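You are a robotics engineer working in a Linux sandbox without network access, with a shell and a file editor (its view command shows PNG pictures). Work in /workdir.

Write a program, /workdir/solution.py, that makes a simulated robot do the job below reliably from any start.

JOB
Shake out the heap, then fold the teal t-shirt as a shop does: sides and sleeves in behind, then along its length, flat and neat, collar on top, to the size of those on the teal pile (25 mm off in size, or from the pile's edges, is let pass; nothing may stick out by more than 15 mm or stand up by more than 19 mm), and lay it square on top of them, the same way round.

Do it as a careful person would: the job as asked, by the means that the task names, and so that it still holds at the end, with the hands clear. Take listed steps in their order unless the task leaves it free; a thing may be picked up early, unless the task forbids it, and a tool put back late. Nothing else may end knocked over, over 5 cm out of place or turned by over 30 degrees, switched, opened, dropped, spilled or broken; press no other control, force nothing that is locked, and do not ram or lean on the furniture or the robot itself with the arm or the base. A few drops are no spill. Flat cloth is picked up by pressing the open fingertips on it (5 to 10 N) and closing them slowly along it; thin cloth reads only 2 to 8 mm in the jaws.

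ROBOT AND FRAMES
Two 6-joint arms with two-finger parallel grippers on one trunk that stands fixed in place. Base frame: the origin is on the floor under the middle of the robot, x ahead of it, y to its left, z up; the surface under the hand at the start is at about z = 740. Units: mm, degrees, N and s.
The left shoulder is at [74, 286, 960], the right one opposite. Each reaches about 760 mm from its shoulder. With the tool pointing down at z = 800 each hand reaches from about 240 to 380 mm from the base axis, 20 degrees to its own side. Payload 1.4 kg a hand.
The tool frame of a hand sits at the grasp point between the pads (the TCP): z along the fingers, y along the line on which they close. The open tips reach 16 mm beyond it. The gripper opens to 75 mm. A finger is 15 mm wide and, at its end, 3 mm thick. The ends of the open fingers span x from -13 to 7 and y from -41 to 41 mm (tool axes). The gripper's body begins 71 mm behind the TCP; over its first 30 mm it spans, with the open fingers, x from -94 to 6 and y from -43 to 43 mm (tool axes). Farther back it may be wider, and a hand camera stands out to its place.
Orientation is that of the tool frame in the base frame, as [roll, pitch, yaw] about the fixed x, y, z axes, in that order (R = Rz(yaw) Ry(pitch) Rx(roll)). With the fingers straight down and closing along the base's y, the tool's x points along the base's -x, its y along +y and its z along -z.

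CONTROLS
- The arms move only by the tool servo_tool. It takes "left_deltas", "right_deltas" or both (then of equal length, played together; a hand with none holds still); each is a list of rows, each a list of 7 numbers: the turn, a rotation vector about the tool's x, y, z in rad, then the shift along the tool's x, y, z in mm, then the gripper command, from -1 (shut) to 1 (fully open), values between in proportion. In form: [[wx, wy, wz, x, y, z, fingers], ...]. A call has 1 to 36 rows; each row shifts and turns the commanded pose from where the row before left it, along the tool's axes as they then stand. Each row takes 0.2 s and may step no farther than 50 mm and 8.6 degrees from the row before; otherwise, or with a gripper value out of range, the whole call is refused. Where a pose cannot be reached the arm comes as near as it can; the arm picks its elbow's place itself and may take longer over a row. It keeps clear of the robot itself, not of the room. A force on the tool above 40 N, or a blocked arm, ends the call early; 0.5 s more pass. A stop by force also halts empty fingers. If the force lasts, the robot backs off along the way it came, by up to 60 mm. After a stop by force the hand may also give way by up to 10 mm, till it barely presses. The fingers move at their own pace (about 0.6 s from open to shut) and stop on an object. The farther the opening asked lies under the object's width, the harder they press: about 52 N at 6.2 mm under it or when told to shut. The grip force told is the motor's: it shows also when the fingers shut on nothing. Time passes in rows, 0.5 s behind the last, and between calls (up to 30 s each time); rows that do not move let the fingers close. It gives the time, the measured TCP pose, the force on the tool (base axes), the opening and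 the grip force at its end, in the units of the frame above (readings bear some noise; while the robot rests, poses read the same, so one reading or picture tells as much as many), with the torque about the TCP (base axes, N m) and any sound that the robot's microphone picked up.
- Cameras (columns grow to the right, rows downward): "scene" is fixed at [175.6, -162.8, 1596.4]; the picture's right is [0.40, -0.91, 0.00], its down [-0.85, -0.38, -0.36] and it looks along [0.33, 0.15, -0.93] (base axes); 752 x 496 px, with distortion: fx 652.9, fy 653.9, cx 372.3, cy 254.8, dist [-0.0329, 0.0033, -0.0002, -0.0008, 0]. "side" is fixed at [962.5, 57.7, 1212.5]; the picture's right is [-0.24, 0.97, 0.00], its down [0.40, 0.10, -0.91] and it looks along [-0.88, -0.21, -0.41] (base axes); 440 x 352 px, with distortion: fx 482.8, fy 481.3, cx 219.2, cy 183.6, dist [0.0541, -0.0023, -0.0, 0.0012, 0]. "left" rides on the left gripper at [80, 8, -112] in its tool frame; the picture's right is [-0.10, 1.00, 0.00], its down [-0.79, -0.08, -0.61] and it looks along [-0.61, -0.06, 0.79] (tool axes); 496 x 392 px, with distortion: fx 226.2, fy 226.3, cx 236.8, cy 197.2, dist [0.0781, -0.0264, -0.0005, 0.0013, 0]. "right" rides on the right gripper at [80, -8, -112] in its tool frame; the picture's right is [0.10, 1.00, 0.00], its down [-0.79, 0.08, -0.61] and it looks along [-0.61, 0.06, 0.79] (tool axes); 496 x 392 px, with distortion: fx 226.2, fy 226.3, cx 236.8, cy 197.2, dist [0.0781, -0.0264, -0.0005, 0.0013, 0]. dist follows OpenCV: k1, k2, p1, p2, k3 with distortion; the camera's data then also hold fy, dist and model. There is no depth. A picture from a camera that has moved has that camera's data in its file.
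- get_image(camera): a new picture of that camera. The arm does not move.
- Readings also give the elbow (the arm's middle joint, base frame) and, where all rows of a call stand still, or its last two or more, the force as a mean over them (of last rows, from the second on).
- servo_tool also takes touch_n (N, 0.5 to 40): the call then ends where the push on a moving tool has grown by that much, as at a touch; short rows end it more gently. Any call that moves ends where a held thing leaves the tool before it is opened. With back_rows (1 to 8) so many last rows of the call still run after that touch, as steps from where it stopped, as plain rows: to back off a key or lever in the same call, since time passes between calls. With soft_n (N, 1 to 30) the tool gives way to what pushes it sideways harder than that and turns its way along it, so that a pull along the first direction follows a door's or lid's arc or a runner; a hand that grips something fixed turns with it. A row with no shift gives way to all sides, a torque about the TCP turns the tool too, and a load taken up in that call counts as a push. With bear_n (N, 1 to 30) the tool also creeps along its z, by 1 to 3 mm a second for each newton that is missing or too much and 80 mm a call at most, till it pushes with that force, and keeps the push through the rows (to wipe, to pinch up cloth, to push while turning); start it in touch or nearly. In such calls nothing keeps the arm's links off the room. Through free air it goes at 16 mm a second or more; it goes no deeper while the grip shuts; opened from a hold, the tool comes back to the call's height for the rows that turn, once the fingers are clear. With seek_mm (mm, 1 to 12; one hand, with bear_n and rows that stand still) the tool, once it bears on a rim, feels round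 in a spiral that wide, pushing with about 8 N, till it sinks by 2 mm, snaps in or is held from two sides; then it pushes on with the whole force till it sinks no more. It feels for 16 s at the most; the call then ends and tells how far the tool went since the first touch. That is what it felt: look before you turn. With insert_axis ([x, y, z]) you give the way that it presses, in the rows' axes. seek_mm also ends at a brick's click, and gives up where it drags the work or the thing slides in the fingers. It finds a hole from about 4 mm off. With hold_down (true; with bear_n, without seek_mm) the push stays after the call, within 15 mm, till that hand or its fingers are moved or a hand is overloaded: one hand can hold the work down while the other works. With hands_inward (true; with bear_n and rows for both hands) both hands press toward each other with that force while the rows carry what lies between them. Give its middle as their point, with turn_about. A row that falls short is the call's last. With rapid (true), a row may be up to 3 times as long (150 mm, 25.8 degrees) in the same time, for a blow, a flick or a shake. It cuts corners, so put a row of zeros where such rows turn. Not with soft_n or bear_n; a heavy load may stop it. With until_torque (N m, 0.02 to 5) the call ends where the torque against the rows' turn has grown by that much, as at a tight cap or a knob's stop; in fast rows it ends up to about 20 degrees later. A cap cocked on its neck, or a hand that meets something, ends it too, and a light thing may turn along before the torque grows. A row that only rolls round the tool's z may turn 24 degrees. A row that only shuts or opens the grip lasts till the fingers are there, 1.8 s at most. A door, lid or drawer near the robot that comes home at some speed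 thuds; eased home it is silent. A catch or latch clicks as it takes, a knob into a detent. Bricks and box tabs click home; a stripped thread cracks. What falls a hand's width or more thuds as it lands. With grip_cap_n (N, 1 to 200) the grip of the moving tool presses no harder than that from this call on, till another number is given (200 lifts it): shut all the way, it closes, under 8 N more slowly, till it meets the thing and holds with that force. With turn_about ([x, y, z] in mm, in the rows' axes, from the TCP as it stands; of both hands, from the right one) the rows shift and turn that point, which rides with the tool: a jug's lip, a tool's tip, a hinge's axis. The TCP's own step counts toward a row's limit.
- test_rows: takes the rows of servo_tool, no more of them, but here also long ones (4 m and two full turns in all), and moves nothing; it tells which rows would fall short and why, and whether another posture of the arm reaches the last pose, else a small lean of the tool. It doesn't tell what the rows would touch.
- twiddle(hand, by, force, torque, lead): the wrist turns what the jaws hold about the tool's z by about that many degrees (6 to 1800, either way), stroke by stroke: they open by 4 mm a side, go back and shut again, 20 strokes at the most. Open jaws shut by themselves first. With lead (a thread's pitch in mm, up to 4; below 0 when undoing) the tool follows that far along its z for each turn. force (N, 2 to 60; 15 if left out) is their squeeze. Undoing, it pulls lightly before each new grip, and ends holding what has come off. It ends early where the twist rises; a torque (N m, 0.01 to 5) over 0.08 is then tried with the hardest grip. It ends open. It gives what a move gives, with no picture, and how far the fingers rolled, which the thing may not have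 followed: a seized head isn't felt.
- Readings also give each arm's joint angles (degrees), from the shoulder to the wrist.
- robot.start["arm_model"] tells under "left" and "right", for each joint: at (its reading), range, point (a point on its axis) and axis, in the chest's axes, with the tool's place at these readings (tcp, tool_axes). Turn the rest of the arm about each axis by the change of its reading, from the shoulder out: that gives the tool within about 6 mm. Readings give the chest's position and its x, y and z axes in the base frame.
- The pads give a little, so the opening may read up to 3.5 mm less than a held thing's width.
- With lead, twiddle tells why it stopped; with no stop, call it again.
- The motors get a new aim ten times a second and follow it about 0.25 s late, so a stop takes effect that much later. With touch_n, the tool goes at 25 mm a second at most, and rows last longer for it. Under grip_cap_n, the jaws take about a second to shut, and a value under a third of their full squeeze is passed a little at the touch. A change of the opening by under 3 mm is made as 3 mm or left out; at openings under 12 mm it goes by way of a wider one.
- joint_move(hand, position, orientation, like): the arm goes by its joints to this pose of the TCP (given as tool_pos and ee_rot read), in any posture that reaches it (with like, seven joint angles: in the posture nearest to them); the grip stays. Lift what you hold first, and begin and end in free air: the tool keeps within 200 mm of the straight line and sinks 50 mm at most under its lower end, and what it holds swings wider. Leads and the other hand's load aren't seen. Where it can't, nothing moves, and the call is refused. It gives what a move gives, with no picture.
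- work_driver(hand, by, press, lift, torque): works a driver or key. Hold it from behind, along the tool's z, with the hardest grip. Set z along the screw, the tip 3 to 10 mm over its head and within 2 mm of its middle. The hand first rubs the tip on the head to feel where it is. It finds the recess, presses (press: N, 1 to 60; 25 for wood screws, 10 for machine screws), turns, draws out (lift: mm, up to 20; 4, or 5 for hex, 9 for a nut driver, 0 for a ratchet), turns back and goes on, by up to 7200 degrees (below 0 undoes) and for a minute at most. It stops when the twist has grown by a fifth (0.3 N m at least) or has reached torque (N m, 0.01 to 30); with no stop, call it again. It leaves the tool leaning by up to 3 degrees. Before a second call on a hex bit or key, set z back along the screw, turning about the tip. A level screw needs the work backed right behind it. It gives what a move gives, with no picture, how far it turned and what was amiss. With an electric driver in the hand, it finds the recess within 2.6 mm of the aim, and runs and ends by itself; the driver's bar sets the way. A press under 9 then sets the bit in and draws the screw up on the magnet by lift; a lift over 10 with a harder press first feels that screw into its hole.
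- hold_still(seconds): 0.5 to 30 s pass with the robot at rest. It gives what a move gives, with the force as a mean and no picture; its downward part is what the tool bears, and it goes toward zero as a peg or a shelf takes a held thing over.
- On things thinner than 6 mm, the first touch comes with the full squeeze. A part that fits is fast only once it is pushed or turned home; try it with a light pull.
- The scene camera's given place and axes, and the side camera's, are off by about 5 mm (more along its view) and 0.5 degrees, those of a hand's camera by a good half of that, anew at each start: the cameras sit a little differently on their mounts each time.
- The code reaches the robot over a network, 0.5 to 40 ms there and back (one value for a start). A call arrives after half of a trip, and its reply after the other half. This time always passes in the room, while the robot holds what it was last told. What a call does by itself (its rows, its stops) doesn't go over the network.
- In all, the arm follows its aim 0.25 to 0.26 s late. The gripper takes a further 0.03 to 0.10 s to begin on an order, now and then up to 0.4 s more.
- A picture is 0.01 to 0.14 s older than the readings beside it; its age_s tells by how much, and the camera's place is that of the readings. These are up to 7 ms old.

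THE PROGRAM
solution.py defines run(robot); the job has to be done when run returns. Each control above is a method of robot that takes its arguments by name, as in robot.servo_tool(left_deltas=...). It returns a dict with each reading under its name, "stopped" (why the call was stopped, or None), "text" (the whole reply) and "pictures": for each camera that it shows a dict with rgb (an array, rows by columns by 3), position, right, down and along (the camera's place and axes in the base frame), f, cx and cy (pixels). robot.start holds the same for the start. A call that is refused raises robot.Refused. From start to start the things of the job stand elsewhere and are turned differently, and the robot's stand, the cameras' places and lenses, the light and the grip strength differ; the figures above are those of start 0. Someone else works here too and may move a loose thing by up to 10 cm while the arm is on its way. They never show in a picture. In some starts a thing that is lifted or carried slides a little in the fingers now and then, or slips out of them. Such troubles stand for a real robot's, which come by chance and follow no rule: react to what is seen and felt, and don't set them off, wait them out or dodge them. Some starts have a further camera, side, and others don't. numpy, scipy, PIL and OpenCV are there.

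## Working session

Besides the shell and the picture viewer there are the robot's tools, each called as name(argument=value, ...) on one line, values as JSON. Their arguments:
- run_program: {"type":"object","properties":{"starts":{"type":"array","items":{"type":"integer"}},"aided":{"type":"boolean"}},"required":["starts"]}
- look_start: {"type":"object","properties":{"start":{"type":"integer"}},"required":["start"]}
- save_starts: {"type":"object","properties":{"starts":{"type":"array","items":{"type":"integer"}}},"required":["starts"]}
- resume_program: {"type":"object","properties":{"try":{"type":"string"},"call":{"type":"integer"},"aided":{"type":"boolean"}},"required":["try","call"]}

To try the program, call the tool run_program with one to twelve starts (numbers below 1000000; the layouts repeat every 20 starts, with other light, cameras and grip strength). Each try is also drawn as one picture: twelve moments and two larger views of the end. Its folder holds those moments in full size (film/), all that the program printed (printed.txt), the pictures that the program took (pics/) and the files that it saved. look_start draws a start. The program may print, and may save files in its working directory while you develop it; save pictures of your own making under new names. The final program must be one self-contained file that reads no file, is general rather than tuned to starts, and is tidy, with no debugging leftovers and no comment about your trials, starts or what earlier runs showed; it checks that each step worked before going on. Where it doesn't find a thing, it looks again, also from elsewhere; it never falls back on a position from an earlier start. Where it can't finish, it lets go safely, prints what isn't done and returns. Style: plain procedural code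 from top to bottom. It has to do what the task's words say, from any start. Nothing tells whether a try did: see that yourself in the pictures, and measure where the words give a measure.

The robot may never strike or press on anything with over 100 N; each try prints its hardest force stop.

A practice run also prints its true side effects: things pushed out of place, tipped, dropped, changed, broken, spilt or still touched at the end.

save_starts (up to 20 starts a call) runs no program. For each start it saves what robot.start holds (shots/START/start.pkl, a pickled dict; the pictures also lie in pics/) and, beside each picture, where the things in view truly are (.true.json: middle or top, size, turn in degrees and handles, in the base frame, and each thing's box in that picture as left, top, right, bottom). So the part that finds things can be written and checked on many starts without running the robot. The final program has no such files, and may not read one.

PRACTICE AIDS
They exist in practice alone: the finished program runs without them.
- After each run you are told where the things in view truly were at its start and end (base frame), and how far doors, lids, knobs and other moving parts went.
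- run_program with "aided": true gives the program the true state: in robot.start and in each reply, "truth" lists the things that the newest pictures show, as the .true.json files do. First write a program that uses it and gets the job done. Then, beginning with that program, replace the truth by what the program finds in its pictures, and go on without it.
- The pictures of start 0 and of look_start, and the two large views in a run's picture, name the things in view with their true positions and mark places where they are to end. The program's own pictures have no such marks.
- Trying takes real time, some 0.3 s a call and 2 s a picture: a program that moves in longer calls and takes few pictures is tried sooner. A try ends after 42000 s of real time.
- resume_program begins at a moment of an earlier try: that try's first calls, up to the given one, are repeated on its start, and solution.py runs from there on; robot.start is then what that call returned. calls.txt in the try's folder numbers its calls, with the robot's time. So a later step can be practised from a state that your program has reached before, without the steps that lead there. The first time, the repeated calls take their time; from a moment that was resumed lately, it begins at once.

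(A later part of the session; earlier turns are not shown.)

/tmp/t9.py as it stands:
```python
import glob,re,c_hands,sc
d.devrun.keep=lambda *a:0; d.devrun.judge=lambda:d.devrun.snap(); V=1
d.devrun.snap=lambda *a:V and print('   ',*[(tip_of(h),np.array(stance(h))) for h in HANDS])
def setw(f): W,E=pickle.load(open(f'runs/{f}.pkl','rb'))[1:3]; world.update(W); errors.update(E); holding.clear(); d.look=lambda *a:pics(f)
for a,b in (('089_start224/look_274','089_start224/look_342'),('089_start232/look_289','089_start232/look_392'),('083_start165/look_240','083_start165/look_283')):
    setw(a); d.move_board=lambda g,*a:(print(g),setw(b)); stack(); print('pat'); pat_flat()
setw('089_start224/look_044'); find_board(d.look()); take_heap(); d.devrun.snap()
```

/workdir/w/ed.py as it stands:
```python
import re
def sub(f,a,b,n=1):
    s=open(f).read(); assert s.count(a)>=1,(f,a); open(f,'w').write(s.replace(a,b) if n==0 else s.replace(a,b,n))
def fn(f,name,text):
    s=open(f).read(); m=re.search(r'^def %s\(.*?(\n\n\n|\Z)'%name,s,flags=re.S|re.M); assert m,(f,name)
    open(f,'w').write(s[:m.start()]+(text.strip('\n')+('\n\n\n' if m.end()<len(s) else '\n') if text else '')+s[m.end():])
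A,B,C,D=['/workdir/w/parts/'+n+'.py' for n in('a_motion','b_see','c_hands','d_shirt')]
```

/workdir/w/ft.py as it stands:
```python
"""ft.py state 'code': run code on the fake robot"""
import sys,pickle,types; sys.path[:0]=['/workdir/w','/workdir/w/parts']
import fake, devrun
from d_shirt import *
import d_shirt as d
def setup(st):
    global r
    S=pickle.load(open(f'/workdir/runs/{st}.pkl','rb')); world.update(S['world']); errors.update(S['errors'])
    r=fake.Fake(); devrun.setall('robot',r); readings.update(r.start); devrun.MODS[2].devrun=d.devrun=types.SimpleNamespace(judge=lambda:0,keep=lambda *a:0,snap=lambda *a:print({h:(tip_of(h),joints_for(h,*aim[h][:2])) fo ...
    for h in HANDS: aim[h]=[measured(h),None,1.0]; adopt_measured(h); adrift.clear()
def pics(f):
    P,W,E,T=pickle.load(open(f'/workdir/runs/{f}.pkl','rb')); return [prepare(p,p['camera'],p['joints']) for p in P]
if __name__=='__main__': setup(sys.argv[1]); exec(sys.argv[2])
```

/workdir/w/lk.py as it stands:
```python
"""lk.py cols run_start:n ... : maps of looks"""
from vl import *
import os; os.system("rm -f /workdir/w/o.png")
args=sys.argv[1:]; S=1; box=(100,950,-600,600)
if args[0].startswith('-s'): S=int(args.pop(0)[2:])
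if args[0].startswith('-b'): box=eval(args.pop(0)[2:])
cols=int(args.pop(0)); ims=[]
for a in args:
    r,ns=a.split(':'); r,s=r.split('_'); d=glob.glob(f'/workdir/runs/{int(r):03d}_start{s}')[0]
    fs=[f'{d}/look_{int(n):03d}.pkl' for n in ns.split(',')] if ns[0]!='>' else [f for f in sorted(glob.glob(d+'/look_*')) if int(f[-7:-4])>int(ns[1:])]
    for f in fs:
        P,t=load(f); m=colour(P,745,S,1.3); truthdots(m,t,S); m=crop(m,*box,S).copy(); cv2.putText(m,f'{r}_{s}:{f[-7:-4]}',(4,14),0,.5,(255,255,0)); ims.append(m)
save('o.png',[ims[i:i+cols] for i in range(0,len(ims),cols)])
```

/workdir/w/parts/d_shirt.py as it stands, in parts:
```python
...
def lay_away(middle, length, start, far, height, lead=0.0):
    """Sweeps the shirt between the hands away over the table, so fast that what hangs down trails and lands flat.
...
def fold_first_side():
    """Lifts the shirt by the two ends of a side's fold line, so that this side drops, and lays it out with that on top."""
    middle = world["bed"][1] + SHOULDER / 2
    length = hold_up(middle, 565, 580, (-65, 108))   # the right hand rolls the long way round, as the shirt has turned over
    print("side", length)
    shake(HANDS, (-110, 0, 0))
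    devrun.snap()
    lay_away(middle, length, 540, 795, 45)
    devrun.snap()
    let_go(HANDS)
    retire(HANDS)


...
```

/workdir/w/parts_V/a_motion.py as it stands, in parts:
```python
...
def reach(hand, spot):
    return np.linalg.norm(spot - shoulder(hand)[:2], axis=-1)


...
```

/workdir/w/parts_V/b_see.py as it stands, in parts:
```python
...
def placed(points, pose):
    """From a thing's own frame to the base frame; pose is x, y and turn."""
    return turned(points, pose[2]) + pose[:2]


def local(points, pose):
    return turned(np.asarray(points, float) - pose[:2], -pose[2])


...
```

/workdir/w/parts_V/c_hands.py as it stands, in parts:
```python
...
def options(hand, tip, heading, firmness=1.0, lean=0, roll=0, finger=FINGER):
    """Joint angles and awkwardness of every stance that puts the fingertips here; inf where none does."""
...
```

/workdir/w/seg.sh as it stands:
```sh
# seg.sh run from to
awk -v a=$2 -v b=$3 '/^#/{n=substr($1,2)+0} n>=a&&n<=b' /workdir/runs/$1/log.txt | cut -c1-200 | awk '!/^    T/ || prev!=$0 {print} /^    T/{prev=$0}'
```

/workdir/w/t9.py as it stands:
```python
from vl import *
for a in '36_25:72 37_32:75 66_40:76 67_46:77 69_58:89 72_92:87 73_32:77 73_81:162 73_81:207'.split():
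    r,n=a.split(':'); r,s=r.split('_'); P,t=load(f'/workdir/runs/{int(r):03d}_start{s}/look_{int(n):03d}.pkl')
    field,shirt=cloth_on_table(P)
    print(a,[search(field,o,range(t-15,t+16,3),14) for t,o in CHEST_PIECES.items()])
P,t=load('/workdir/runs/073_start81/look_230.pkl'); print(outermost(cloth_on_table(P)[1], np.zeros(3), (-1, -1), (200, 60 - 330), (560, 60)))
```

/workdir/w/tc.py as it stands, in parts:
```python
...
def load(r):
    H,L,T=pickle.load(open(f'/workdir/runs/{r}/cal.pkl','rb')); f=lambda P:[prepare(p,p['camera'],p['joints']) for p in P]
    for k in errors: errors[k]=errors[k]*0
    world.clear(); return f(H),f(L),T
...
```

```bash
cd /workdir/w && PYTHONPATH=. python3 - <<'E'
from ed import *
sub(D,'lay_away(middle, length, 540, 795, 45)','lay_away(middle, length, 540, 790, 45)')
E
cd /workdir; python3 w/ft.py 077_start130/st/116 "$(cat /tmp/t9.py)" 2>&1 | cut -c1-200 | head -120; ls runs/092_start261 | head -50; sh w/seg.sh 092_start261 440 600 | cut -c1-220 | head -80
```

```text
packet [620.6 -54.7  -1.3] 93.5 -0.014261405072522371 [[-145, -149, -151, -153, -155, -152, -151, -152, -154, -155, -152, -149, -136, -132], [138, 149, 151, 152, 153, 152, 152, 146, 144, 143, 142, 140
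[ 377.6 -357.7   -0. ]
[402.6 -57.7  -0. ]
follow [620.6 -54.7  -1.3] [619.8 -53.7  -1.5] 1.0
    (array([660. ,  70.8, 741. ]), array([-61.5,  63. ])) (array([ 653.6, -180.1,  741. ]), array([58.5, 66. ]))
    (array([662.3,  42.8, 741. ]), array([-61.5,  63. ])) (array([ 657.3, -152.2,  741. ]), array([58.5, 57. ]))
grips {'left': array([ 34. , 111.5, 724. ]), 'right': array([  34. , -111.5,  724. ])}
    (array([631.7,  59.6, 824. ]), array([-61.5,  63. ])) (array([ 625.9, -167.4,  824. ]), array([58.5, 60. ]))
    (array([481.1,  40.1, 969. ]), array([-66.3,  63. ])) (array([ 456. , -185.5,  969. ]), array([53.7, 60. ]))
    (array([411.5,  47.9, 969. ]), array([-71.3,  60. ])) (array([ 386.4, -177.7,  969. ]), array([58.7, 60. ]))
    (array([295.2,  60.8, 836. ]), array([-76.3,  36. ])) (array([ 270.1, -164.8,  836. ]), array([63.7, 33. ]))
    (array([260.4,  64.7, 786. ]), array([-76.3,  30. ])) (array([ 235.3, -160.9,  786. ]), array([63.7, 24. ]))
    (array([260.4,  64.7, 786. ]), array([-76.3,  30. ])) (array([ 236. , -227.4,  836. ]), array([68.7, 21. ]))
    (array([260.4,  64.7, 786. ]), array([-76.3,  30. ])) (array([ 242.2, -144.6,  774. ]), array([63.7, 15. ]))
    (array([275.7, 129.4, 836. ]), array([-76.3,  27. ])) (array([ 242.2, -144.6,  774. ]), array([63.7, 15. ]))
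    (array([275.7, 129.4, 836. ]), array([-76.3,  27. ])) (array([ 242.2, -144.6,  836. ]), array([63.7, 24. ]))
    (array([ 414. ,  157.2, 1004. ]), array([-70.,  27.])) (array([ 414. , -245.8, 1004. ]), array([70., 27.]))
pat
    (array([288.9,  67.1, 852. ]), array([-96.3,  27. ])) (array([ 264.1, -155.6,  852. ]), array([83.7, 27. ]))
    (array([289.9,  76. , 852. ]), array([-96.3,  27. ])) (array([ 263.1, -164.5,  852. ]), array([83.7, 27. ]))
    (array([327.6,  71.8, 852. ]), array([-96.3,  27. ])) (array([ 300.9, -168.7,  852. ]), array([83.7, 27. ]))
    (array([397.2,  64.1, 852. ]), array([-96.3,  27. ])) (array([ 370.4, -176.4,  852. ]), array([83.7, 27. ]))
    (array([466.8,  56.3, 852. ]), array([-96.3,  27. ])) (array([ 440. , -184.2,  852. ]), array([83.7, 27. ]))
packet [621.7   4.4   0.5] 95.0 0.05830206378986912 [[-142, -145, -146, -148, -147, -146, -146, -146, -145, -144, -140, -136, -129, -134], [139, 143, 145, 146, 145, 146, 146, 144, 141, 139, 138, 136, 
[ 378.7 -298.6    0. ]
[403.7   1.4   0. ]
follow [621.7   4.4   0.5] [621.8   4.9   0.5] 0.9824561403508771
    (array([657.7, 129.8, 741. ]), array([-59.5,  57. ])) (array([ 659.8, -119.2,  741. ]), array([60.5, 66. ]))
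    (array([660.9, 101.8, 741. ]), array([-59.5,  57. ])) (array([662.6, -91.2, 741. ]), array([60.5, 66. ]))
grips {'left': array([ 34. , 110.5, 724. ]), 'right': array([  34. , -110.5,  724. ])}
    (array([629.8, 117.5, 824. ]), array([-59.5,  60. ])) (array([ 631.7, -107.5,  824. ]), array([60.5, 66. ]))
    (array([493. , 156.4, 969. ]), array([-69.7,  60. ])) (array([454.9, -65.3, 969. ]), array([50.3, 66. ]))
    (array([424. , 168.3, 969. ]), array([-74.7,  60. ])) (array([385.9, -53.5, 969. ]), array([55.3, 60. ]))
    (array([308.7, 188.1, 836. ]), array([-79.7,  36. ])) (array([270.6, -33.7, 836. ]), array([60.3, 36. ]))
    (array([274.2, 194. , 786. ]), array([-79.7,  21. ])) (array([236.1, -27.8, 786. ]), array([60.3, 27. ]))
    (array([274.2, 194. , 786. ]), array([-79.7,  21. ])) (array([232.8, -94.2, 836. ]), array([70.3, 27. ]))
    (array([274.2, 194. , 786. ]), array([-79.7,  21. ])) (array([243.9, -11.9, 774. ]), array([60.3, 15. ]))
    (array([293.2, 257.7, 836. ]), array([-79.7,  24. ])) (array([243.9, -11.9, 774. ]), array([60.3, 15. ]))
    (array([293.2, 257.7, 836. ]), array([-79.7,  24. ])) (array([243.9, -11.9, 836. ]), array([60.3, 24. ]))
    (array([ 414. ,  289.4, 1004. ]), array([-70.,  27.])) (array([ 414. , -111.6, 1004. ]), array([70., 27.]))
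pat
    (array([302.9, 195.7, 852. ]), array([-99.7,  27. ])) (array([265. , -25.1, 852. ]), array([80.3, 27. ]))
    (array([304.4, 204.5, 852. ]), array([-99.7,  27. ])) (array([263.4, -34. , 852. ]), array([80.3, 27. ]))
    (array([341.8, 198.1, 852. ]), array([-99.7,  27. ])) (array([300.9, -40.4, 852. ]), array([80.3, 27. ]))
    (array([410.8, 186.3, 852. ]), array([-99.7,  27. ])) (array([369.9, -52.3, 852. ]), array([80.3, 27. ]))
    (array([479.8, 174.4, 852. ]), array([-99.7,  27. ])) (array([438.9, -64.1, 852. ]), array([80.3, 27. ]))
packet [601.4  13.6  10.4] 110.0 0.15030364372469646 [[-141, -143, -143, -144, -145, -147, -147, -147, -149, -149, -148, -145, -143, -142], [138, 142, 145, 151, 152, 152, 151, 151, 150, 151, 149, 146,
[ 358.4 -289.4    0. ]
[383.4  10.6   0. ]
follow [601.4  13.6  10.4] [601.4  13.3  10.4] 0.9043478260869565
    (array([615.6, 141.4, 741. ]), array([-54.6,  63. ])) (array([ 660. , -101.6,  741. ]), array([60.4, 63. ]))
    (array([623.6, 114.4, 741. ]), array([-49.6,  57. ])) (array([657.9, -73.5, 741. ]), array([60.4, 57. ]))
grips {'left': array([ 34. , 109.5, 724. ]), 'right': array([  34. , -109.5,  724. ])}
    (array([590.3, 124.6, 824. ]), array([-49.6,  60. ])) (array([630.3, -94.8, 824. ]), array([70.4, 60. ]))
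    (array([461.4, 116.5, 969. ]), array([-63.6,  60. ])) (array([ 447.3, -106. ,  969. ]), array([56.4, 60. ]))
    (array([391.6, 121. , 969. ]), array([-68.6,  60. ])) (array([ 377.4, -101.6,  969. ]), array([61.4, 60. ]))
    (array([274.8, 128.4, 836. ]), array([-73.6,  36. ])) (array([260.6, -94.2, 836. ]), array([66.4, 36. ]))
    (array([239.9, 130.6, 786. ]), array([-73.6,  24. ])) (array([225.7, -92. , 786. ]), array([71.4, 27. ]))
    (array([239.9, 130.6, 786. ]), array([-73.6,  24. ])) (array([ 229.5, -158.3,  836. ]), array([81.4, 27. ]))
    (array([239.9, 130.6, 786. ]), array([-73.6,  24. ])) (array([231.8, -75.3, 774. ]), array([71.4, 18. ]))
    (array([252., 196., 836.]), array([-78.6,  27. ])) (array([231.8, -75.3, 774. ]), array([71.4, 18. ]))
    (array([252., 196., 836.]), array([-78.6,  27. ])) (array([231.8, -75.3, 836. ]), array([66.4, 24. ]))
    (array([ 414.,  221., 1004.]), array([-70.,  27.])) (array([ 414., -178., 1004.]), array([70., 27.]))
pat
    (array([268.3, 136.3, 852. ]), array([-93.6,  27. ])) (array([254.1, -87.2, 852. ]), array([86.4, 27. ]))
    (array([268.9, 145.3, 852. ]), array([-93.6,  27. ])) (array([253.5, -96.2, 852. ]), array([86.4, 27. ]))
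    (array([306.8, 142.9, 852. ]), array([-93.6,  27. ])) (array([291.4, -98.6, 852. ]), array([86.4, 27. ]))
    (array([376.6, 138.4, 852. ]), array([-93.6,  27. ])) (array([ 361.3, -103.1,  852. ]), array([86.4, 27. ]))
    (array([446.5, 134. , 852. ]), array([-93.6,  27. ])) (array([ 431.1, -107.5,  852. ]), array([86.4, 27. ]))
    (array([ 339.6,  259.5, 1096.8]), array([-5.5, 29.2])) (array([ 405.7, -654.6, 1140. ]), array([-30.,  48.]))
cal.pkl
calls.txt
film
film.png
log.txt
look_013.pkl
look_048.pkl
look_057.pkl
look_071.pkl
look_092.pkl
look_122.pkl
look_145.pkl
look_166.pkl
look_183.pkl
look_201.pkl
look_205.pkl
look_209.pkl
look_216.pkl
look_228.pkl
look_272.pkl
look_295.pkl
look_318.pkl
look_338.pkl
look_345.pkl
look_408.pkl
look_419.pkl
look_434.pkl
look_465.pkl
look_488.pkl
look_508.pkl
look_522.pkl
look_530.pkl
look_557.pkl
look_571.pkl
look_592.pkl
look_610.pkl
pics
printed.txt
snap_152_side.png
snap_153_scene.png
snap_189_side.png
snap_190_scene.png
snap_192_side.png
snap_193_scene.png
snap_195_side.png
snap_196_scene.png
snap_198_side.png
snap_199_scene.png
snap_203_side.png
snap_204_scene.png
#440 1r 491.6s 2  |r 337,-301,1110 e0,-1,-1 F3,0,3 w41.4
board [395.4  -2.4  -2.6] goal [ 360. -599.    0.]
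#441 2r 493.0s 4R  |l 412,185,825 e3,2,4 F1,-0,1 w0.0
#442 1r 493.9s 2  |l 412,185,773 e3,1,5 F-1,0,1 w0.0
#443 1r 494.9s 2  |l 412,185,754 e3,1,7 F-1,1,5 w0.0
skim 0.0 743.9585604850813 737.0 [-92.6  21. ]
#444 1r 495.6s 1  |l 412,184,755 e4,8,5 F-1,2,4 w0.0
skim 8.0 744.3433094459756 739.2184644780191 [-92.6  21. ]
#445 2r 496.4s 1  |l 410,171,756 e2,5,5 F-0,-0,0 w0.0
skim 18.0 745.4469050021393 740.6651078986204 [-92.6  21. ]
#446 8r 497.1s 1  |l 410,166,755 e2,14,5 F-1,4,5 w0.0
skim 32.0 744.309781768356 739.2182028964811 [-92.6  21. ]
#447 12r 498.0s 2  |l 407,142,755 e1,12,3 F-1,3,2 w0.0
skim 55.0 744.7940351118554 741.9183626276449 [-92.6  21. ]
#448 15r 499.2s 3  |l 407,115,755 e3,15,4 F-1,3,1 w0.0
skim 85.0 744.7999634764267 741.1243275157896 [-92.6  21. ]
#449 16r 500.3s 3  |l 405,84,755 e4,19,5 F-2,6,4 w0.0
skim 120.0 744.9813615911961 740.3243640393629 [-92.6  21. ]
#450 17r 501.5s 3  |l 403,44,756 e4,19,4 F-1,5,2 w0.0
skim 160.0 745.4860556535556 741.7772298795057 [-92.6  21. ]
#451 23r 502.8s 4  |l 403,6,756 e6,25,6 F-2,6,4 w0.0
skim 205.0 746.1509214018681 740.2911742259502 [-92.6  21. ]
#452 21r 504.2s 4  |l 402,-45,757 e8,24,7 F-0,8,5 w0.0
skim 255.0 746.845063353222 739.8848927850054 [-92.6  21. ]
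#453 14r 505.1s 2  |l 400,-59,757 e8,30,6 F-1,8,6 w0.0
skim 276.09267140441517 747.0663853570503 741.805673183735 [-92.6  21. ]
#454 12r 506.1s 2  |l 398,-52,757 e-3,-0,-8 F0,-1,-0 w0.0
#455 2r 507.4s 4  |l 402,-58,943 e1,2,3 F-4,4,-1 w0.0
#456 3r 509.4s 7R  |l 336,260,1112 e1,-2,0 F2,-2,2 w0.0
#457 1r 510.1s 0  |l 335,260,1110 e1,-1,-1 F1,-1,0 w0.0 |r 337,-301,1110 e0,-1,-1 F1,0,1 w41.4
#458 2r 512.4s 9R  |l 468,169,1034 e-3,-0,1 F-1,-1,0 w0.0 |r 351,-114,1101 e-1,1,2 F-0,0,0 w0.0
#461 4r 516.0s 15R  |l 372,89,1202 e2,-1,-3 F-0,1,-1 w0.0 |r 442,-520,1089 e-3,-0,1 F-2,1,-2 w0.0
#464 3r 518.3s 8R  |l 335,261,1111 e1,-0,-0 F1,-0,0 w0.0 |r 337,-302,1112 e0,-2,0 F1,-1,1 w0.0
#465 1r 519.0s 0  |l 335,261,1111 e1,-0,-0 F1,-0,0 w0.0 |r 337,-302,1112 e0,-2,0 F2,-0,1 w0.0
LOOK 465
board [ 375.4 -231.6   -5.1] goal [ 360. -599.    0.]
#466 2r 521.2s 6R  |r 387,-40,826 e2,2,5 F-3,-2,0 w0.0
#467 1r 522.1s 2  |r 387,-39,775 e2,3,6 F-1,-0,1 w0.0
#468 2r 523.1s 2  |r 388,-40,756 e3,2,8 F1,1,6 w0.0
skim 0.0 744.8834470306576 737.0 [-95.1  15. ]
#469 1r 523.8s 1  |r 388,-41,757 e4,9,5 F3,3,3 w0.0
skim 8.0 745.634783167594 741.1165529693424 [-95.1  15. ]
#470 1r 524.6s 1  |r 388,-42,757 e5,18,6 F2,6,4 w0.0
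skim 18.0 744.9727159629989 739.9738413936749 [-95.1  15. ]
#471 5r 525.3s 1  |r 389,-54,757 e7,21,5 F2,4,3 w0.0
skim 32.0 744.7226646627879 740.7480463512699 [-95.1  15. ]
#472 14r 526.2s 2  |r 390,-70,757 e9,28,4 F1,6,2 w0.0
skim 55.0 744.3608435262918 741.0883245002469 [-95.1  15. ]
#473 19r 527.4s 3  |r 388,-100,756 e10,28,4 F2,7,2 w0.0
skim 85.0 743.8426063999552 740.7274809739552 [-95.1  15. ]
#474 19r 528.5s 3  |r 387,-138,756 e11,25,4 F2,5,2 w0.0
skim 120.0 743.3804722088423 740.8848745739999 [-95.1  15. ]
#475 21r 529.7s 3  |r 385,-185,756 e12,20,2 F2,4,3 w0.0
skim 160.0 742.5790464935201 741.5044023651576 [-95.1  15. ]
#476 23r 531.0s 4  |r 380,-229,756 e11,20,-0 F3,6,2 w0.0
skim 205.0 742.8949017624369 743.7763336462186 [-95.1  18. ]
#477 20r 532.4s 4  |r 373,-285,755 e8,16,-2 F2,4,1 w0.0
skim 255.0 742.4632397956002 744.8814318837817 [-95.1  18. ]
#478 13r 533.3s 2  |r 369,-309,755 e6,14,-4 F2,5,1 w0.0
skim 276.00854672295185 742.2559824124288 746.4181920881815 [-95.1  18. ]
#479 14r 534.2s 2  |r 368,-300,764 e-2,0,0 F-2,-0,-0 w0.0
#480 22r 535.6s 4  |r 369,-306,937 e-1,3,-5 F-0,1,-2 w0.0
#481 17r 536.7s 3R  |r 339,-300,1108 e2,0,-4 F1,1,-0 w0.0
#482 38r 539.0s 9R  |l 468,168,1035 e-3,-1,1 F-1,-1,0 w0.0 |r 350,-115,1101 e-1,-0,1 F-1,-2,-2 w0.0
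#485 52r 542.7s 15R  |l 373,89,1200 e4,-1,-5 F1,-0,1 w0.0 |r 442,-522,1091 e-2,-1,3 F-3,0,-2 w0.0
#488 42r 545.0s 8R  |l 335,261,1111 e1,-1,-0 F1,-1,0 w0.0 |r 338,-302,1111 e1,-2,0 F1,-1,1 w0.0
LOOK 488
board [ 346.  -475.7   -5.4] goal [ 360. -599.    0.]
#489 36r 547.0s 4R  |r 330,-284,826 e3,2,4 F0,1,1 w0.0
#490 18r 548.0s 2  |r 329,-284,773 e2,2,3 F-0,-1,1 w0.0
#491 15r 548.9s 2  |r 329,-284,754 e2,2,5 F1,1,5 w0.0
skim 0.0 741.8133345541166 737.0 [-95.4  21. ]
#492 13r 549.6s 1  |r 329,-286,754 e3,8,1 F1,4,3 w0.0
skim 8.0 741.937482899256 740.6219052743434 [-95.4  21. ]
#493 13r 550.4s 1  |r 328,-300,754 e2,5,-1 F2,2,2 w0.0
skim 18.0 742.1047098750714 743.0427849092881 [-95.4  21. ]
#494 13r 551.1s 1  |r 328,-312,755 e2,7,-2 F2,3,-1 w0.0
skim 32.0 742.4402520490672 744.9380750342167 [-95.4  21. ]
#495 14r 552.0s 2  |r 327,-335,755 e2,8,-4 F2,3,-1 w0.0
skim 55.0 742.4533122510805 746.4978229851495 [-95.4  21. ]
```

```bash
cd /workdir; grep -nE "sleeve|neck|diagonal|cannot|MARK|^print|shoulders" runs/092_start261/log.txt | cut -c1-200; sh w/seg.sh 092_start261 555 580 | cut -c1-200; grep -h -E "^sleeve|^neck" runs/09[0-2]*/log.txt runs/08[5-9]*/log.txt | cut -c1-150
```

```text
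17:MARK find_bearings 26 03:20:20
46:MARK make_room 48 03:21:19
57:MARK take_heap 62 03:22:59
79:diagonal 772.336757667823
90:sleeve [935.3 174.4 -44.4] 0.9900990099009901
95:neck [920.8 183.  -42.8] 0.8260869565217391 [ 1.3 -1. ]
106:MARK take_shoulders 106 03:50:46
111:shoulders 423.9944941041905
143:MARK take_one_side 136 04:12:14
151:print 0.0
164:MARK fold_second_side 157 04:21:46
181:MARK swing_round 174 04:27:49
216:MARK fold_length 219 04:45:33
243:MARK push_away 263 04:59:17
368:MARK stack 389 05:14:18
385:MARK pat_flat 410 05:17:46
508:MARK make_room 508 05:30:18
514:MARK take_heap 513 05:33:03
543:diagonal 589.1359681814154
581:diagonal 767.93576171466
592:sleeve [ 971.7 -256.5 -138.7] 0.693069306930693
596:neck [ 988.6 -240.9 -137.3] 0.7857142857142857 [7.6 2.7]
597:take_shoulders: the left hand cannot reach [692. 312. 870.]
604:MARK make_room 601 05:53:26
628:MARK take_heap 628 05:57:32
640:    if not (attempt(make_room, take_heap, take_shoulders, take_one_side, fold_second_side, swing_round, fold_length)
645:  File "/workdir/w/parts/d_shirt.py", line 229, in take_shoulders
#557 4r 647.8s 8R  |l 335,260,1111 e1,-1,-0 F0,-0,-0 w0.0 |r 337,-301,1112 e0,-1,1 F1,0,1 w0.0
LOOK 557
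#559 2r 649.3s 4R  |r 441,-230,827 e4,1,4 F-0,-0,0 w52.8
#560 4r 650.2s 2  |r 440,-230,776 e3,0,5 F0,-0,1 w52.8
#561 14r 651.5s 4  |r 438,-230,756 e8,2,15 F3,-0,6 w52.8
#562 7r 652.2s 1  |r 438,-230,756 e10,2,18 F2,-0,10 w52.7
#563 14r 653.6s 1  |r 437,-224,756 e9,9,18 F1,0,10 w2.4
#564 9r 654.5s 2  |l 335,260,1111 e1,-1,-0 F2,-1,1 w0.0
#565 36r 658.1s 15R  |r 361,-106,1529 e3,2,-7 F-2,-0,-4 w2.4
#566 18r 660.3s 8R  |r 369,-103,1524 e11,5,-13 F0,0,-1 w2.3
#567 22r 663.2s 12  |r 411,-451,1230 e2,3,-5 F1,-0,2 w2.3
#568 12r 664.8s 5R  |l 162,-24,1013 e0,0,-1 F1,-1,1 w0.0
#570 9r 666.0s 3R  |l 342,-35,1015 e2,2,2 F-1,2,-1 w0.0
PEEK 571
#572 10r 667.2s 3R  |l 427,-85,826 e3,-2,8 F-2,2,0 w52.3
#573 7r 668.1s 2  |l 427,-85,775 e3,-3,8 F1,-2,1 w52.3
#574 12r 669.5s 4  |l 429,-87,759 e13,-13,29 F0,-3,11 w52.2
#575 6r 670.2s 1  |l 428,-88,759 e10,-11,22 F-0,-0,4 w52.2
#576 10r 671.1s 1  |l 430,-92,760 e11,-15,23 F-2,1,5 w2.9
#577 26r 674.2s 12R  |l 441,210,1286 e-0,-2,-4 F-2,0,-3 w2.9 |r 432,-372,1304 e-1,2,-3 F-3,1,-5 w2.3
#578 6r 675.1s 1  |l 442,232,1282 e1,-3,-9 F-1,0,-2 w2.9 |r 432,-393,1303 e-1,4,-3 F-1,2,-3 w2.3
#579 6r 675.8s 1  |l 442,253,1283 e0,-3,-8 F1,-2,0 w2.9 |r 432,-415,1304 e-0,5,-3 F-0,0,-0 w2.3
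#580 6r 676.6s 1  |l 441,273,1282 e0,-5,-8 F2,-2,2 w2.9 |r 432,-435,1298 e1,6,-8 F-0,2,-3 w2.3
sleeve [935.2 165.5 -49.7] 0.9801980198019802
neck [934.8 162.  -49.3] 0.9347826086956522 [ 2.9 -6. ]
sleeve [899.6 271.3 -43.1] 1.0
neck [893.5 264.7 -43.4] 0.8043478260869565 [-8.8 -4.9]
sleeve [908.6 207.4 -46.7] 0.9702970297029703
neck [900.4 215.6 -45.5] 0.9565217391304348 [3.7 0.3]
sleeve [961.5 287.5 -47.5] 0.9306930693069307
neck [947.8 282.7 -47.5] 0.8260869565217391 [-13.6  -4.9]
sleeve [932.6 199.6 -53.4] 0.7524752475247525
neck [899.4 241.4 -48.7] 0.9782608695652174 [8.7 8.2]
sleeve [ 959.9 -167.3 -125.7] 0.9900990099009901
neck [ 967.2 -145.6 -125. ] 0.9130434782608695 [ 4.4 14.7]
sleeve [935.3 174.4 -44.4] 0.9900990099009901
neck [920.8 183.  -42.8] 0.8260869565217391 [ 1.3 -1. ]
sleeve [ 971.7 -256.5 -138.7] 0.693069306930693
neck [ 988.6 -240.9 -137.3] 0.7857142857142857 [7.6 2.7]
sleeve [963.6 109.7 -48.8] 1.0
neck [959.8 109.6 -48.2] 0.782608695652174 [ 1.9 -4.3]
sleeve [970.6 267.7 -48.3] 1.0
neck [964.6 272.7 -47.7] 0.9782608695652174 [-0.7  1.1]
sleeve [892.5 266.  -47.9] 0.9801980198019802
neck [902.1 252.2 -48.8] 0.9565217391304348 [ 1.8 -8.2]
sleeve [ 953.3 -168.5 -127.7] 0.9504950495049505
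neck [ 956.9 -154.3 -127.8] 0.9782608695652174 [ 4.2 15.4]
sleeve [923.1 175.9 -47.3] 0.9207920792079208
neck [915.5 184.2 -46.3] 0.9782608695652174 [1.9 1.9]
sleeve [906.4 197.4 -47.3] 0.9801980198019802
neck [905.5 195.9 -46.9] 0.8043478260869565 [ 2.8 -4.1]
sleeve [899.5 278.5 -44.4] 0.9603960396039604
neck [902.1 273.4 -44.5] 0.782608695652174 [ 1.6 -4.5]
sleeve [ 926.9 -191.4 -135.1] 0.9900990099009901
neck [ 937.4 -176.8 -133.9] 0.9565217391304348 [3.5 3.5]
sleeve [908.1 239.9 -48.2] 0.8811881188118812
neck [898.5 248.5 -46.6] 0.8913043478260869 [ 5.3 -1.8]
sleeve [958.7 120.3 -47. ] 0.9801980198019802
neck [962.  113.5 -47.2] 1.0 [ 1.4 -5.5]
sleeve [1025.9  138.7  -34.3] 0.5544554455445545
neck [1068.6  106.2  -39.6] 0.34782608695652173 [-12.5  -7.2]
sleeve [891.8 103.6 -46.4] 0.7623762376237624
neck [886.8 105.1 -45.5] 0.9565217391304348 [ 3.4 -4.1]
sleeve [949.5 276.1 -46.3] 1.0
neck [946.5 276.  -45.7] 1.0 [ 3.  -4.1]
```

```bash
cd /workdir; cat > /tmp/t11.py <<'E'
def setw(f): W,E=pickle.load(open(f'runs/{f}.pkl','rb'))[1:3]; world.update(W); errors.update(E); holding.clear(); d.look=lambda *a:pics(f)
setw('092_start261/look_592'); print(world)
print(local((692,312),world['table']))
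for z in (870,810,758):
  for p in ((692,312),(670,300),(650,290),(640,260)):
    j,c=options('left',np.array([*p,z],float),-108,2,22); i=np.unravel_index(c.argmin(),c.shape); print(z,p,c.min(),SWIVELS[i],TILTS[i],j[i])
pose=np.array([971.7,-256.5,-138.7]); seam=placed(np.linspace((-206, -595), (-115, -632), 10), pose); print(seam,reach('left',seam))
E
python3 w/ft.py 077_start130/st/116 "$(cat /tmp/t11.py)" 2>&1 | cut -c1-200; cd w; python3 lk.py -s2 1 92_261:592
```

```text
{'table': array([ 536. , -381.6,   -7.8]), 'board': array([ 346.3, -600.4,   -1.4]), 'pile': array([ 311.3, -617.4,    2.4]), 'home': array([ 360.8, -508.2,   -8.8]), 'bed': array([445., 290.,   0.])}
[ 60.  708.3]
870 (692, 312) inf -90.0 -51.0 [   7.8   48.    89.8   -5.   -19.6 -162.3]
870 (670, 300) inf -90.0 -51.0 [   6.7   43.8   97.9   -9.1  -18.7 -163.1]
870 (650, 290) 24.27308907854411 -15.0 -33.0 [-13.1  70.2  29.9  68.8  30.8 113.8]
870 (640, 260) 23.77818523352799 -15.0 -33.0 [-16.5  70.9  28.4  71.6  31.4 110. ]
810 (692, 312) inf -90.0 -51.0 [   7.8   56.3   90.2  -13.6  -19.6 -162.3]
810 (670, 300) inf -90.0 -51.0 [   6.7   52.7   98.3  -18.3  -18.7 -163.1]
810 (650, 290) 19.8447631612881 -15.0 -27.0 [-11.7  75.   30.8  65.   25.  114.2]
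810 (640, 260) 18.817433387783648 -15.0 -27.0 [-15.1  74.6  31.4  66.3  25.5 110.5]
758 (692, 312) inf -90.0 -51.0 [   7.8   64.6   88.   -19.7  -19.6 -162.3]
758 (670, 300) inf -90.0 -51.0 [   6.7   61.4   96.1  -24.8  -18.7 -163.1]
758 (650, 290) 18.09138384069179 -15.0 -24.0 [-11.   80.4  30.1  61.2  22.1 114.4]
758 (640, 260) 16.835174685353017 -15.0 -24.0 [-14.3  79.6  31.9  61.7  22.6 110.9]
[[733.8 326.5]
 [723.4 322.9]
 [713.1 319.3]
 [702.8 315.7]
 [692.5 312.1]
 [682.2 308.5]
 [671.9 305. ]
 [661.6 301.4]
 [651.3 297.8]
 [641.  294.2]] [674.3 663.8 653.4 643.  632.6 622.3 611.9 601.6 591.3 581. ]
```

View /workdir/w/o.png

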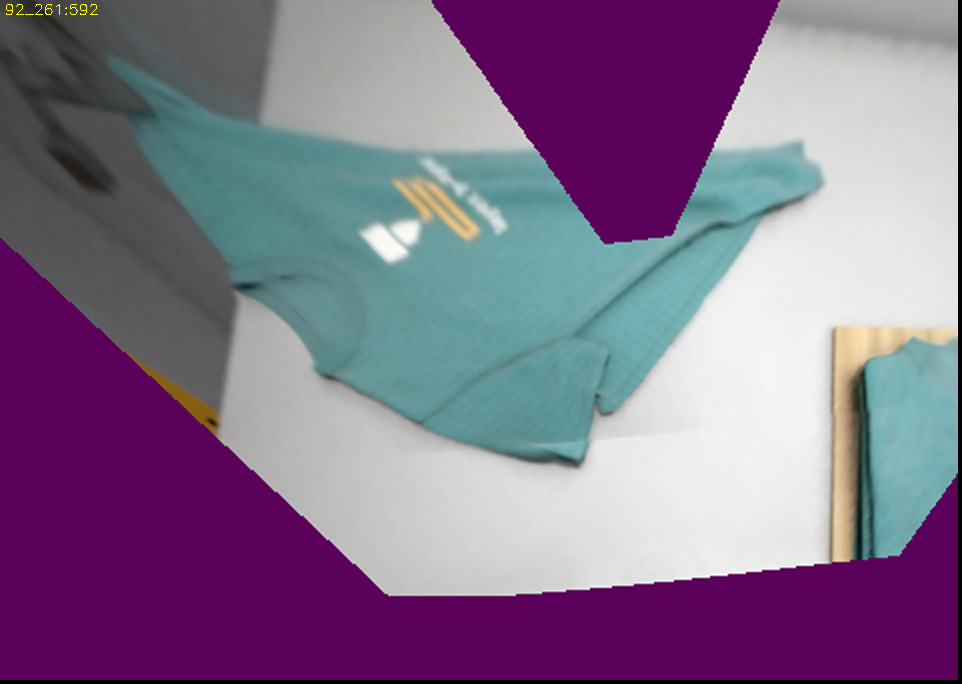

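```bash
cd /workdir; nproc; free -g | head -2; cat /sys/fs/cgroup/cpu.max 2>/dev/null; ls runs | sed 's/_.*//' | uniq -c | awk '$1>2'; head -c 1500 runs/092_start267/calls.txt; echo; tail -3 runs/092_start267/calls.txt | cut -c1-300; ls runs/092_start267/pics | wc -l; cat w/drv_six.py; cat w/devrun.py
```

```text
2
               total        used        free      shared  buff/cache   available
Mem:               3           0           3           0           0           3
      6 005
      8 006
      4 007
     12 009
      4 010
      4 011
      6 014
      4 015
      4 016
      6 092
1 1.6 s servo_tool
2 2.4 s joint_move
3 3.1 s joint_move
4 3.2 s get_image
5 5.6 s servo_tool
6 5.6 s get_image
7 5.7 s get_image
8 9.2 s servo_tool
9 9.3 s get_image
10 9.3 s get_image
11 11.6 s servo_tool
12 12.3 s joint_move
13 13.1 s joint_move
14 14.2 s servo_tool
15 14.2 s get_image
16 14.3 s get_image
17 16.0 s servo_tool
18 16.0 s get_image
19 16.1 s get_image
20 17.7 s servo_tool
21 17.7 s get_image
22 17.8 s get_image
23 20.0 s servo_tool
24 20.0 s get_image
25 20.1 s get_image
26 21.5 s servo_tool
27 34.7 s servo_tool
28 35.6 s servo_tool
29 36.5 s servo_tool
30 37.3 s servo_tool
31 38.0 s servo_tool
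32 38.8 s servo_tool
33 39.7 s servo_tool
34 40.9 s servo_tool
35 41.6 s servo_tool
36 42.6 s servo_tool
37 43.9 s servo_tool
38 45.5 s servo_tool
39 46.2 s joint_move
40 48.6 s servo_tool
41 48.6 s get_image
42 48.7 s get_image
43 52.2 s servo_tool
44 52.3 s get_image
45 52.3 s get_image
46 54.5 s servo_tool
47 55.2 s joint_move
48 58.0 s servo_tool
49 58.0 s get_image
50 58.1 s get_image
51 61.6 s servo_tool
52 61.7 s get_image
53 61.7 s get_image
54 64.0 s servo_tool
55 64.7 s joint_move
56 65.5 s joint_move
57 65.6 s get_image
58 67.2 s servo_tool
59 68.2 s servo_tool
60 69.5 s servo_tool
61 71.0 s servo_tool
62 72.0 s servo_tool
63 72.7 s joint_move
64 76.3 s servo_tool
65 78.5 s servo_tool
66 81.7 s servo_tool
67 83.2 s servo_tool
68 83.3 s get_image
69 84.6 s servo_tool
70 84.7 s get_image
71 86.1 s servo_tool
72 87.1 s servo_tool
73 88.4 s servo_tool
74 89.1 s 
499 584.9 s get_image
500 585.0 s get_image
501 587.3 s servo_tool
312
import sys; sys.path.insert(0,'/workdir/w')
import devrun, time, traceback
import d_shirt as d
T0=time.time(); so=d.shake_out; sn=devrun.snap; pf=d.pat_flat; first=[1]
NO=devrun.devlog.startno()
def limited(m):
    assert time.time()-T0<150*60,'dev limit'
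    t,s=time.time(),d.readings['time_s']; r=so(m); ratio=(time.time()-t)/(d.readings['time_s']-s); print('RATIO',ratio)
    if first and first.pop(): assert ratio<{261:55,267:55,278:70,282:70}.get(NO,999),'too slow'
    return r
def pat_flat():
    pf(); devrun.profile()
d.shake_out=limited; d.pat_flat=pat_flat; d.HIGH={274:200,176:200,261:200}.get(NO,245)
devrun.snap=lambda cams=(): sn(cams)
def run(r):
    try:
        R=devrun.begin(r,move=False); d.run(R); print('END',time.strftime('%H:%M:%S'))
    except Exception: traceback.print_exc(file=sys.stdout)
    sys.stdout.flush()
import sys,os,pickle,time,traceback,glob
sys.path.insert(0,'/workdir/w'); sys.path.insert(0,'/workdir/w/parts')
import numpy as np, devlog, importlib
import a_motion as c
np.set_printoptions(precision=1,suppress=True,linewidth=200,legacy='1.25')
MODS=[importlib.import_module(os.path.basename(f)[:-3]) for f in sorted(glob.glob('/workdir/w/parts/?_*.py'))]
def setall(name,v):
    for m in MODS:
        if hasattr(m,name): setattr(m,name,v)
from b_see import *
KEEP=('rgb','position','right','down','along','f','fy','cx','cy','dist','camera','joints')
R=None
def begin(r,resume=None,move=True):
    global R
    MODS[2].devrun=MODS[3].devrun=sys.modules[__name__]; devlog.quiet(); R=devlog.Tap(r,c); setall('robot',R); readings.update(r.start)
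    os.makedirs('st',exist_ok=True); R.hook=lambda:dump(f'st/{R.n}.pkl')
    look0=MODS[1].look
    def look(*a,**k):
        P=look0(*a,**k)
        pickle.dump(([{k:p[k] for k in KEEP} for p in P],dict(world),dict(errors),dict(R.truth)),open(f'look_{R.n:03d}.pkl','wb'))
        print('LOOK',R.n); R.T(); return P
    setall('look',look)
    peek0=MODS[2].peek
    def peek(*a,**k):
        P=peek0(*a,**k)
        pickle.dump(([{k:p[k] for k in KEEP} for p in P],dict(world),dict(errors),dict(R.truth)),open(f'look_{R.n:03d}.pkl','wb'))
        print('PEEK',R.n); R.T(); return P
    setall('peek',peek)
    cal0=MODS[1].calibrate
    def calibrate(high,low,nudge):
        pickle.dump(([{k:p[k] for k in KEEP} for p in high],[{k:p[k] for k in KEEP} for p in low],dict(R.truth)),open('cal.pkl','wb')); s=cal0(high,low,nudge); print('CALSHARE',s)
        b=R.truth.get('shirt board'); print('CAL',world,errors,b and world['board']-[*b['centre'][:2],b['yaw']+90]); return s
    setall('calibrate',calibrate)
    if resume:
        S=pickle.load(open(resume,'rb')); aim.update(S['aim']); world.update(S['world']); errors.update(S['errors']); holding.update(S['holding']); rolls.update(S.get('rolls',{})); R.n=S['n']; R.truth.update(S['truth']); readings.update(S['readings'])
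    if resume or not move: return R
    for h in HANDS: aim[h]=[measured(h),None,-1.0]; adopt_measured(h)
    go_to_rest(HANDS,{h:joints_for(h,at_height(aim[h][0],max(aim[h][0][2],1000)),aim[h][1]) for h in HANDS})
    return R
def mark(tag):
    print('MARK',tag,R.n,time.strftime('%H:%M:%S')); R.T(); b=R.truth.get('shirt board')
    if b: print('    board',b['centre'],b['yaw']+90,world.get('board'))
    dump(f'st/{R.n}.pkl'); sys.stdout.flush()
def dump(f):
    pickle.dump(dict(aim=aim,world=world,errors=errors,holding=holding,rolls=rolls,n=R.n,truth=R.truth,readings={k:v for k,v in readings.items() if k not in('pictures','truth')}),open(f,'wb'))
def snap(cams=('side',)):
    for cam in cams:
        try: cv2.imwrite(f'snap_{R.n+1:03d}_{cam}.png',R.get_image(camera=cam)['pictures'][cam]['rgb'][...,::-1])
        except R.Refused: pass
def keep(P):
    pickle.dump(([{k:p[k] for k in KEEP} for p in P],dict(world),dict(errors),dict(R.truth)),open(f'look_{R.n:03d}.pkl','wb')); print('PEEK',R.n); R.T()
def scan(c,hand='left',base=740,xs=(-110,0,110),ys=(-70,70)):
    ch=MODS[2]; P=[]
    for i,y in enumerate(ys):
        for x in xs[::1-2*(i%2)]:
            j,cost=ch.options(hand,np.array([c[0]+x+30,c[1]+y,base+150.]),0,3,lean=-20)
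            sweep({hand:[j[np.unravel_index(cost.argmin(),cost.shape)]]},grip=-1,rest=1); P.append(take_picture(hand))
    ch.retire([hand]); keep(P)
def judge():
    t,p=R.truth.get('teal t-shirt'),R.truth.get('pile')
    if not t: return
    pose=np.array([*p['centre'][:2],p['yaw']+90]); f=lambda q:np.r_[local(q[:2],pose),q[2]-787].round().astype(int).tolist()
    print('JUDGE corners',[f(q) for q in t['corners']],'neck',f(t['neck']),'middle',f(t['centre']),'top',t['top_z']-787,'own',[f(q) for q in t['own_corners']],'pile in board',local(pose[:2],world['board']),pose[2]-world['board'][2])
def profile():
    ch=MODS[2]; P=[]
    try:
        for dx,dy,hd in ((-150,260,-55),(20,290,-85)):
            routes={}
            for h in HANDS:
                tip=at_height(placed((dx,dy*SIDE[h]),world['pile']),815)
                routes[h]=ch.postures(h,[tip+(0,0,120),tip],[(hd*SIDE[h],50,0)]*2,0.5)
            sweep(routes,grip=1,rest=1); P+=[take_picture(h) for h in HANDS]
    except Trouble as e: print('profile',e)
    ch.retire(HANDS); keep(P); snap(('side','scene'))
```

```bash
cd /workdir; for d in runs/009_* runs/006_*; do echo $d $(ls -l --time-style=+%H:%M:%S -tr $d/pics 2>/dev/null | awk 'NR==2{print $6}END{print $6}') $(ls -l --time-style=+%H:%M:%S -tr $d | awk 'NR>1{printf "%s:%s ",$7,$6}' | cut -c1-200); done; grep -n "seam" w/parts/d_shirt.py; cat w/devlog.py
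```

```text
runs/009_start20 film.png:00:00:00 calls.txt:00:00:00 solution.py:15:20:27 printed.txt:15:20:27 pics.pkl:15:22:36 log.txt:15:22:36
runs/009_start21 film.png:00:00:00 calls.txt:00:00:00 solution.py:15:20:24 printed.txt:15:20:24 pics.pkl:15:22:45 log.txt:15:22:45
runs/009_start22 film.png:00:00:00 calls.txt:00:00:00 solution.py:15:20:02 printed.txt:15:20:02 pics.pkl:15:21:03 log.txt:15:21:03
runs/009_start24 film.png:00:00:00 calls.txt:00:00:00 solution.py:15:20:01 printed.txt:15:20:01 pics.pkl:15:21:00 log.txt:15:21:00
runs/009_start25 film.png:00:00:00 calls.txt:00:00:00 solution.py:15:20:25 printed.txt:15:20:25 pics.pkl:15:21:23 log.txt:15:21:23
runs/009_start27 film.png:00:00:00 calls.txt:00:00:00 solution.py:15:20:00 printed.txt:15:20:00 pics.pkl:15:22:13 log.txt:15:22:13
runs/009_start29 film.png:00:00:00 calls.txt:00:00:00 solution.py:15:20:25 printed.txt:15:20:25 pics.pkl:15:21:23 log.txt:15:21:23
runs/009_start32 film.png:00:00:00 calls.txt:00:00:00 solution.py:15:20:01 printed.txt:15:20:02 pics.pkl:15:22:01 log.txt:15:22:01
runs/009_start33 film.png:00:00:00 calls.txt:00:00:00 solution.py:15:20:26 printed.txt:15:20:26 pics.pkl:15:23:02 log.txt:15:23:02
runs/009_start34 film.png:00:00:00 calls.txt:00:00:00 solution.py:15:19:59 printed.txt:15:20:00 pics.pkl:15:22:05 log.txt:15:22:05
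runs/009_start38 film.png:00:00:00 calls.txt:00:00:00 solution.py:15:20:01 printed.txt:15:20:01 pics.pkl:15:21:02 log.txt:15:21:02
runs/009_start39 film.png:00:00:00 calls.txt:00:00:00 solution.py:15:20:26 printed.txt:15:20:26 pics.pkl:15:21:32 log.txt:15:21:32
runs/006_start11 film.png:00:00:00 calls.txt:00:00:00 solution.py:14:08:09 printed.txt:14:16:03 log.txt:14:16:03
runs/006_start13 film.png:00:00:00 calls.txt:00:00:00 solution.py:14:08:09 printed.txt:14:08:09 log.txt:14:20:19
runs/006_start23 film.png:00:00:00 calls.txt:00:00:00 solution.py:14:08:08 printed.txt:14:08:09 log.txt:14:19:24
runs/006_start3 film.png:00:00:00 calls.txt:00:00:00 solution.py:14:08:09 printed.txt:14:17:11 log.txt:14:17:11
runs/006_start31 film.png:00:00:00 calls.txt:00:00:00 solution.py:14:08:09 printed.txt:14:08:09 log.txt:14:20:39
runs/006_start43 film.png:00:00:00 calls.txt:00:00:00 solution.py:14:08:25 printed.txt:14:17:10 log.txt:14:17:10
runs/006_start63 film.png:00:00:00 calls.txt:00:00:00 solution.py:14:08:09 printed.txt:14:08:10 log.txt:14:21:23
runs/006_start73 film.png:00:00:00 calls.txt:00:00:00 solution.py:14:08:25 printed.txt:14:08:25 log.txt:14:21:05
246:            seam = placed(np.linspace((-206, -595), (-115, -632), 10), pose)
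247:            pinch({"left": seam[reach("left", seam).clip(635).argmin()], "right": placed((170, -609), neck)},
import time,sys,os,numpy as np,json
class Tap:
    """logs every call of the robot"""
    def __init__(s,robot,core):
        s.r=robot; s.core=core; s.start=robot.start; s.Refused=robot.Refused; s.n=0; s.truth={}; s.note(robot.start); s.picn=0; s.hook=None
    def note(s,r):
        for t in r.get('truth',[]) or []:
            k=t['name']
            if k.startswith('folded'): k='pile' if t['centre'][2]>768 else 'pile2'
            s.truth[k]=t
    def T(s):
        t=s.truth.get('teal t-shirt')
        if t: print('    T',[[int(v) for v in c] for c in t['own_corners']],'neck',[int(v) for v in t['neck']],'open',t['lies_open'],'top',t['top_z'])
    def __getattr__(s,name):
        f=getattr(s.r,name)
        def call(**k):
            t0=time.time(); r=f(**k); s.note(r)
            if name!='test_rows': s.n+=1
            if 'time_s' in r and name not in('get_image','test_rows'):
                n=len(k.get('left_deltas') or k.get('right_deltas') or [])
                o=f"#{s.n} {time.time()-t0:.0f}r {r['time_s']}s {n}{'R' if k.get('rapid') else ''} {r['stopped'] or ''}"
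                for h in ('left','right'):
                    if h+'_deltas' in k or name!='servo_tool':
                        p=np.array(r[h+'_tool_pos']); g=lambda v:','.join('%.0f'%x for x in v)
                        o+=f" |{h[0]} {g(p)} e{g(p-s.core.aim[h][0])} F{g(r[h+'_contact_force'])} w{r[h+'_grip_width']}"
                for l in r['text'].split('\n'):
                    if 'out of reach' in l or 'leant' in l or 'sound' in l or 'heard' in l: o+='\n   !! '+l[:250]
                print(o)
                if s.core.holding and n>1: s.T()
                sys.stdout.flush()
                if s.hook: s.hook()
            return r
        return call
def startno(): return int(os.getcwd().split('start')[-1].split('_')[0])
def quiet(): sys.stdout=open('log.txt','w')
```

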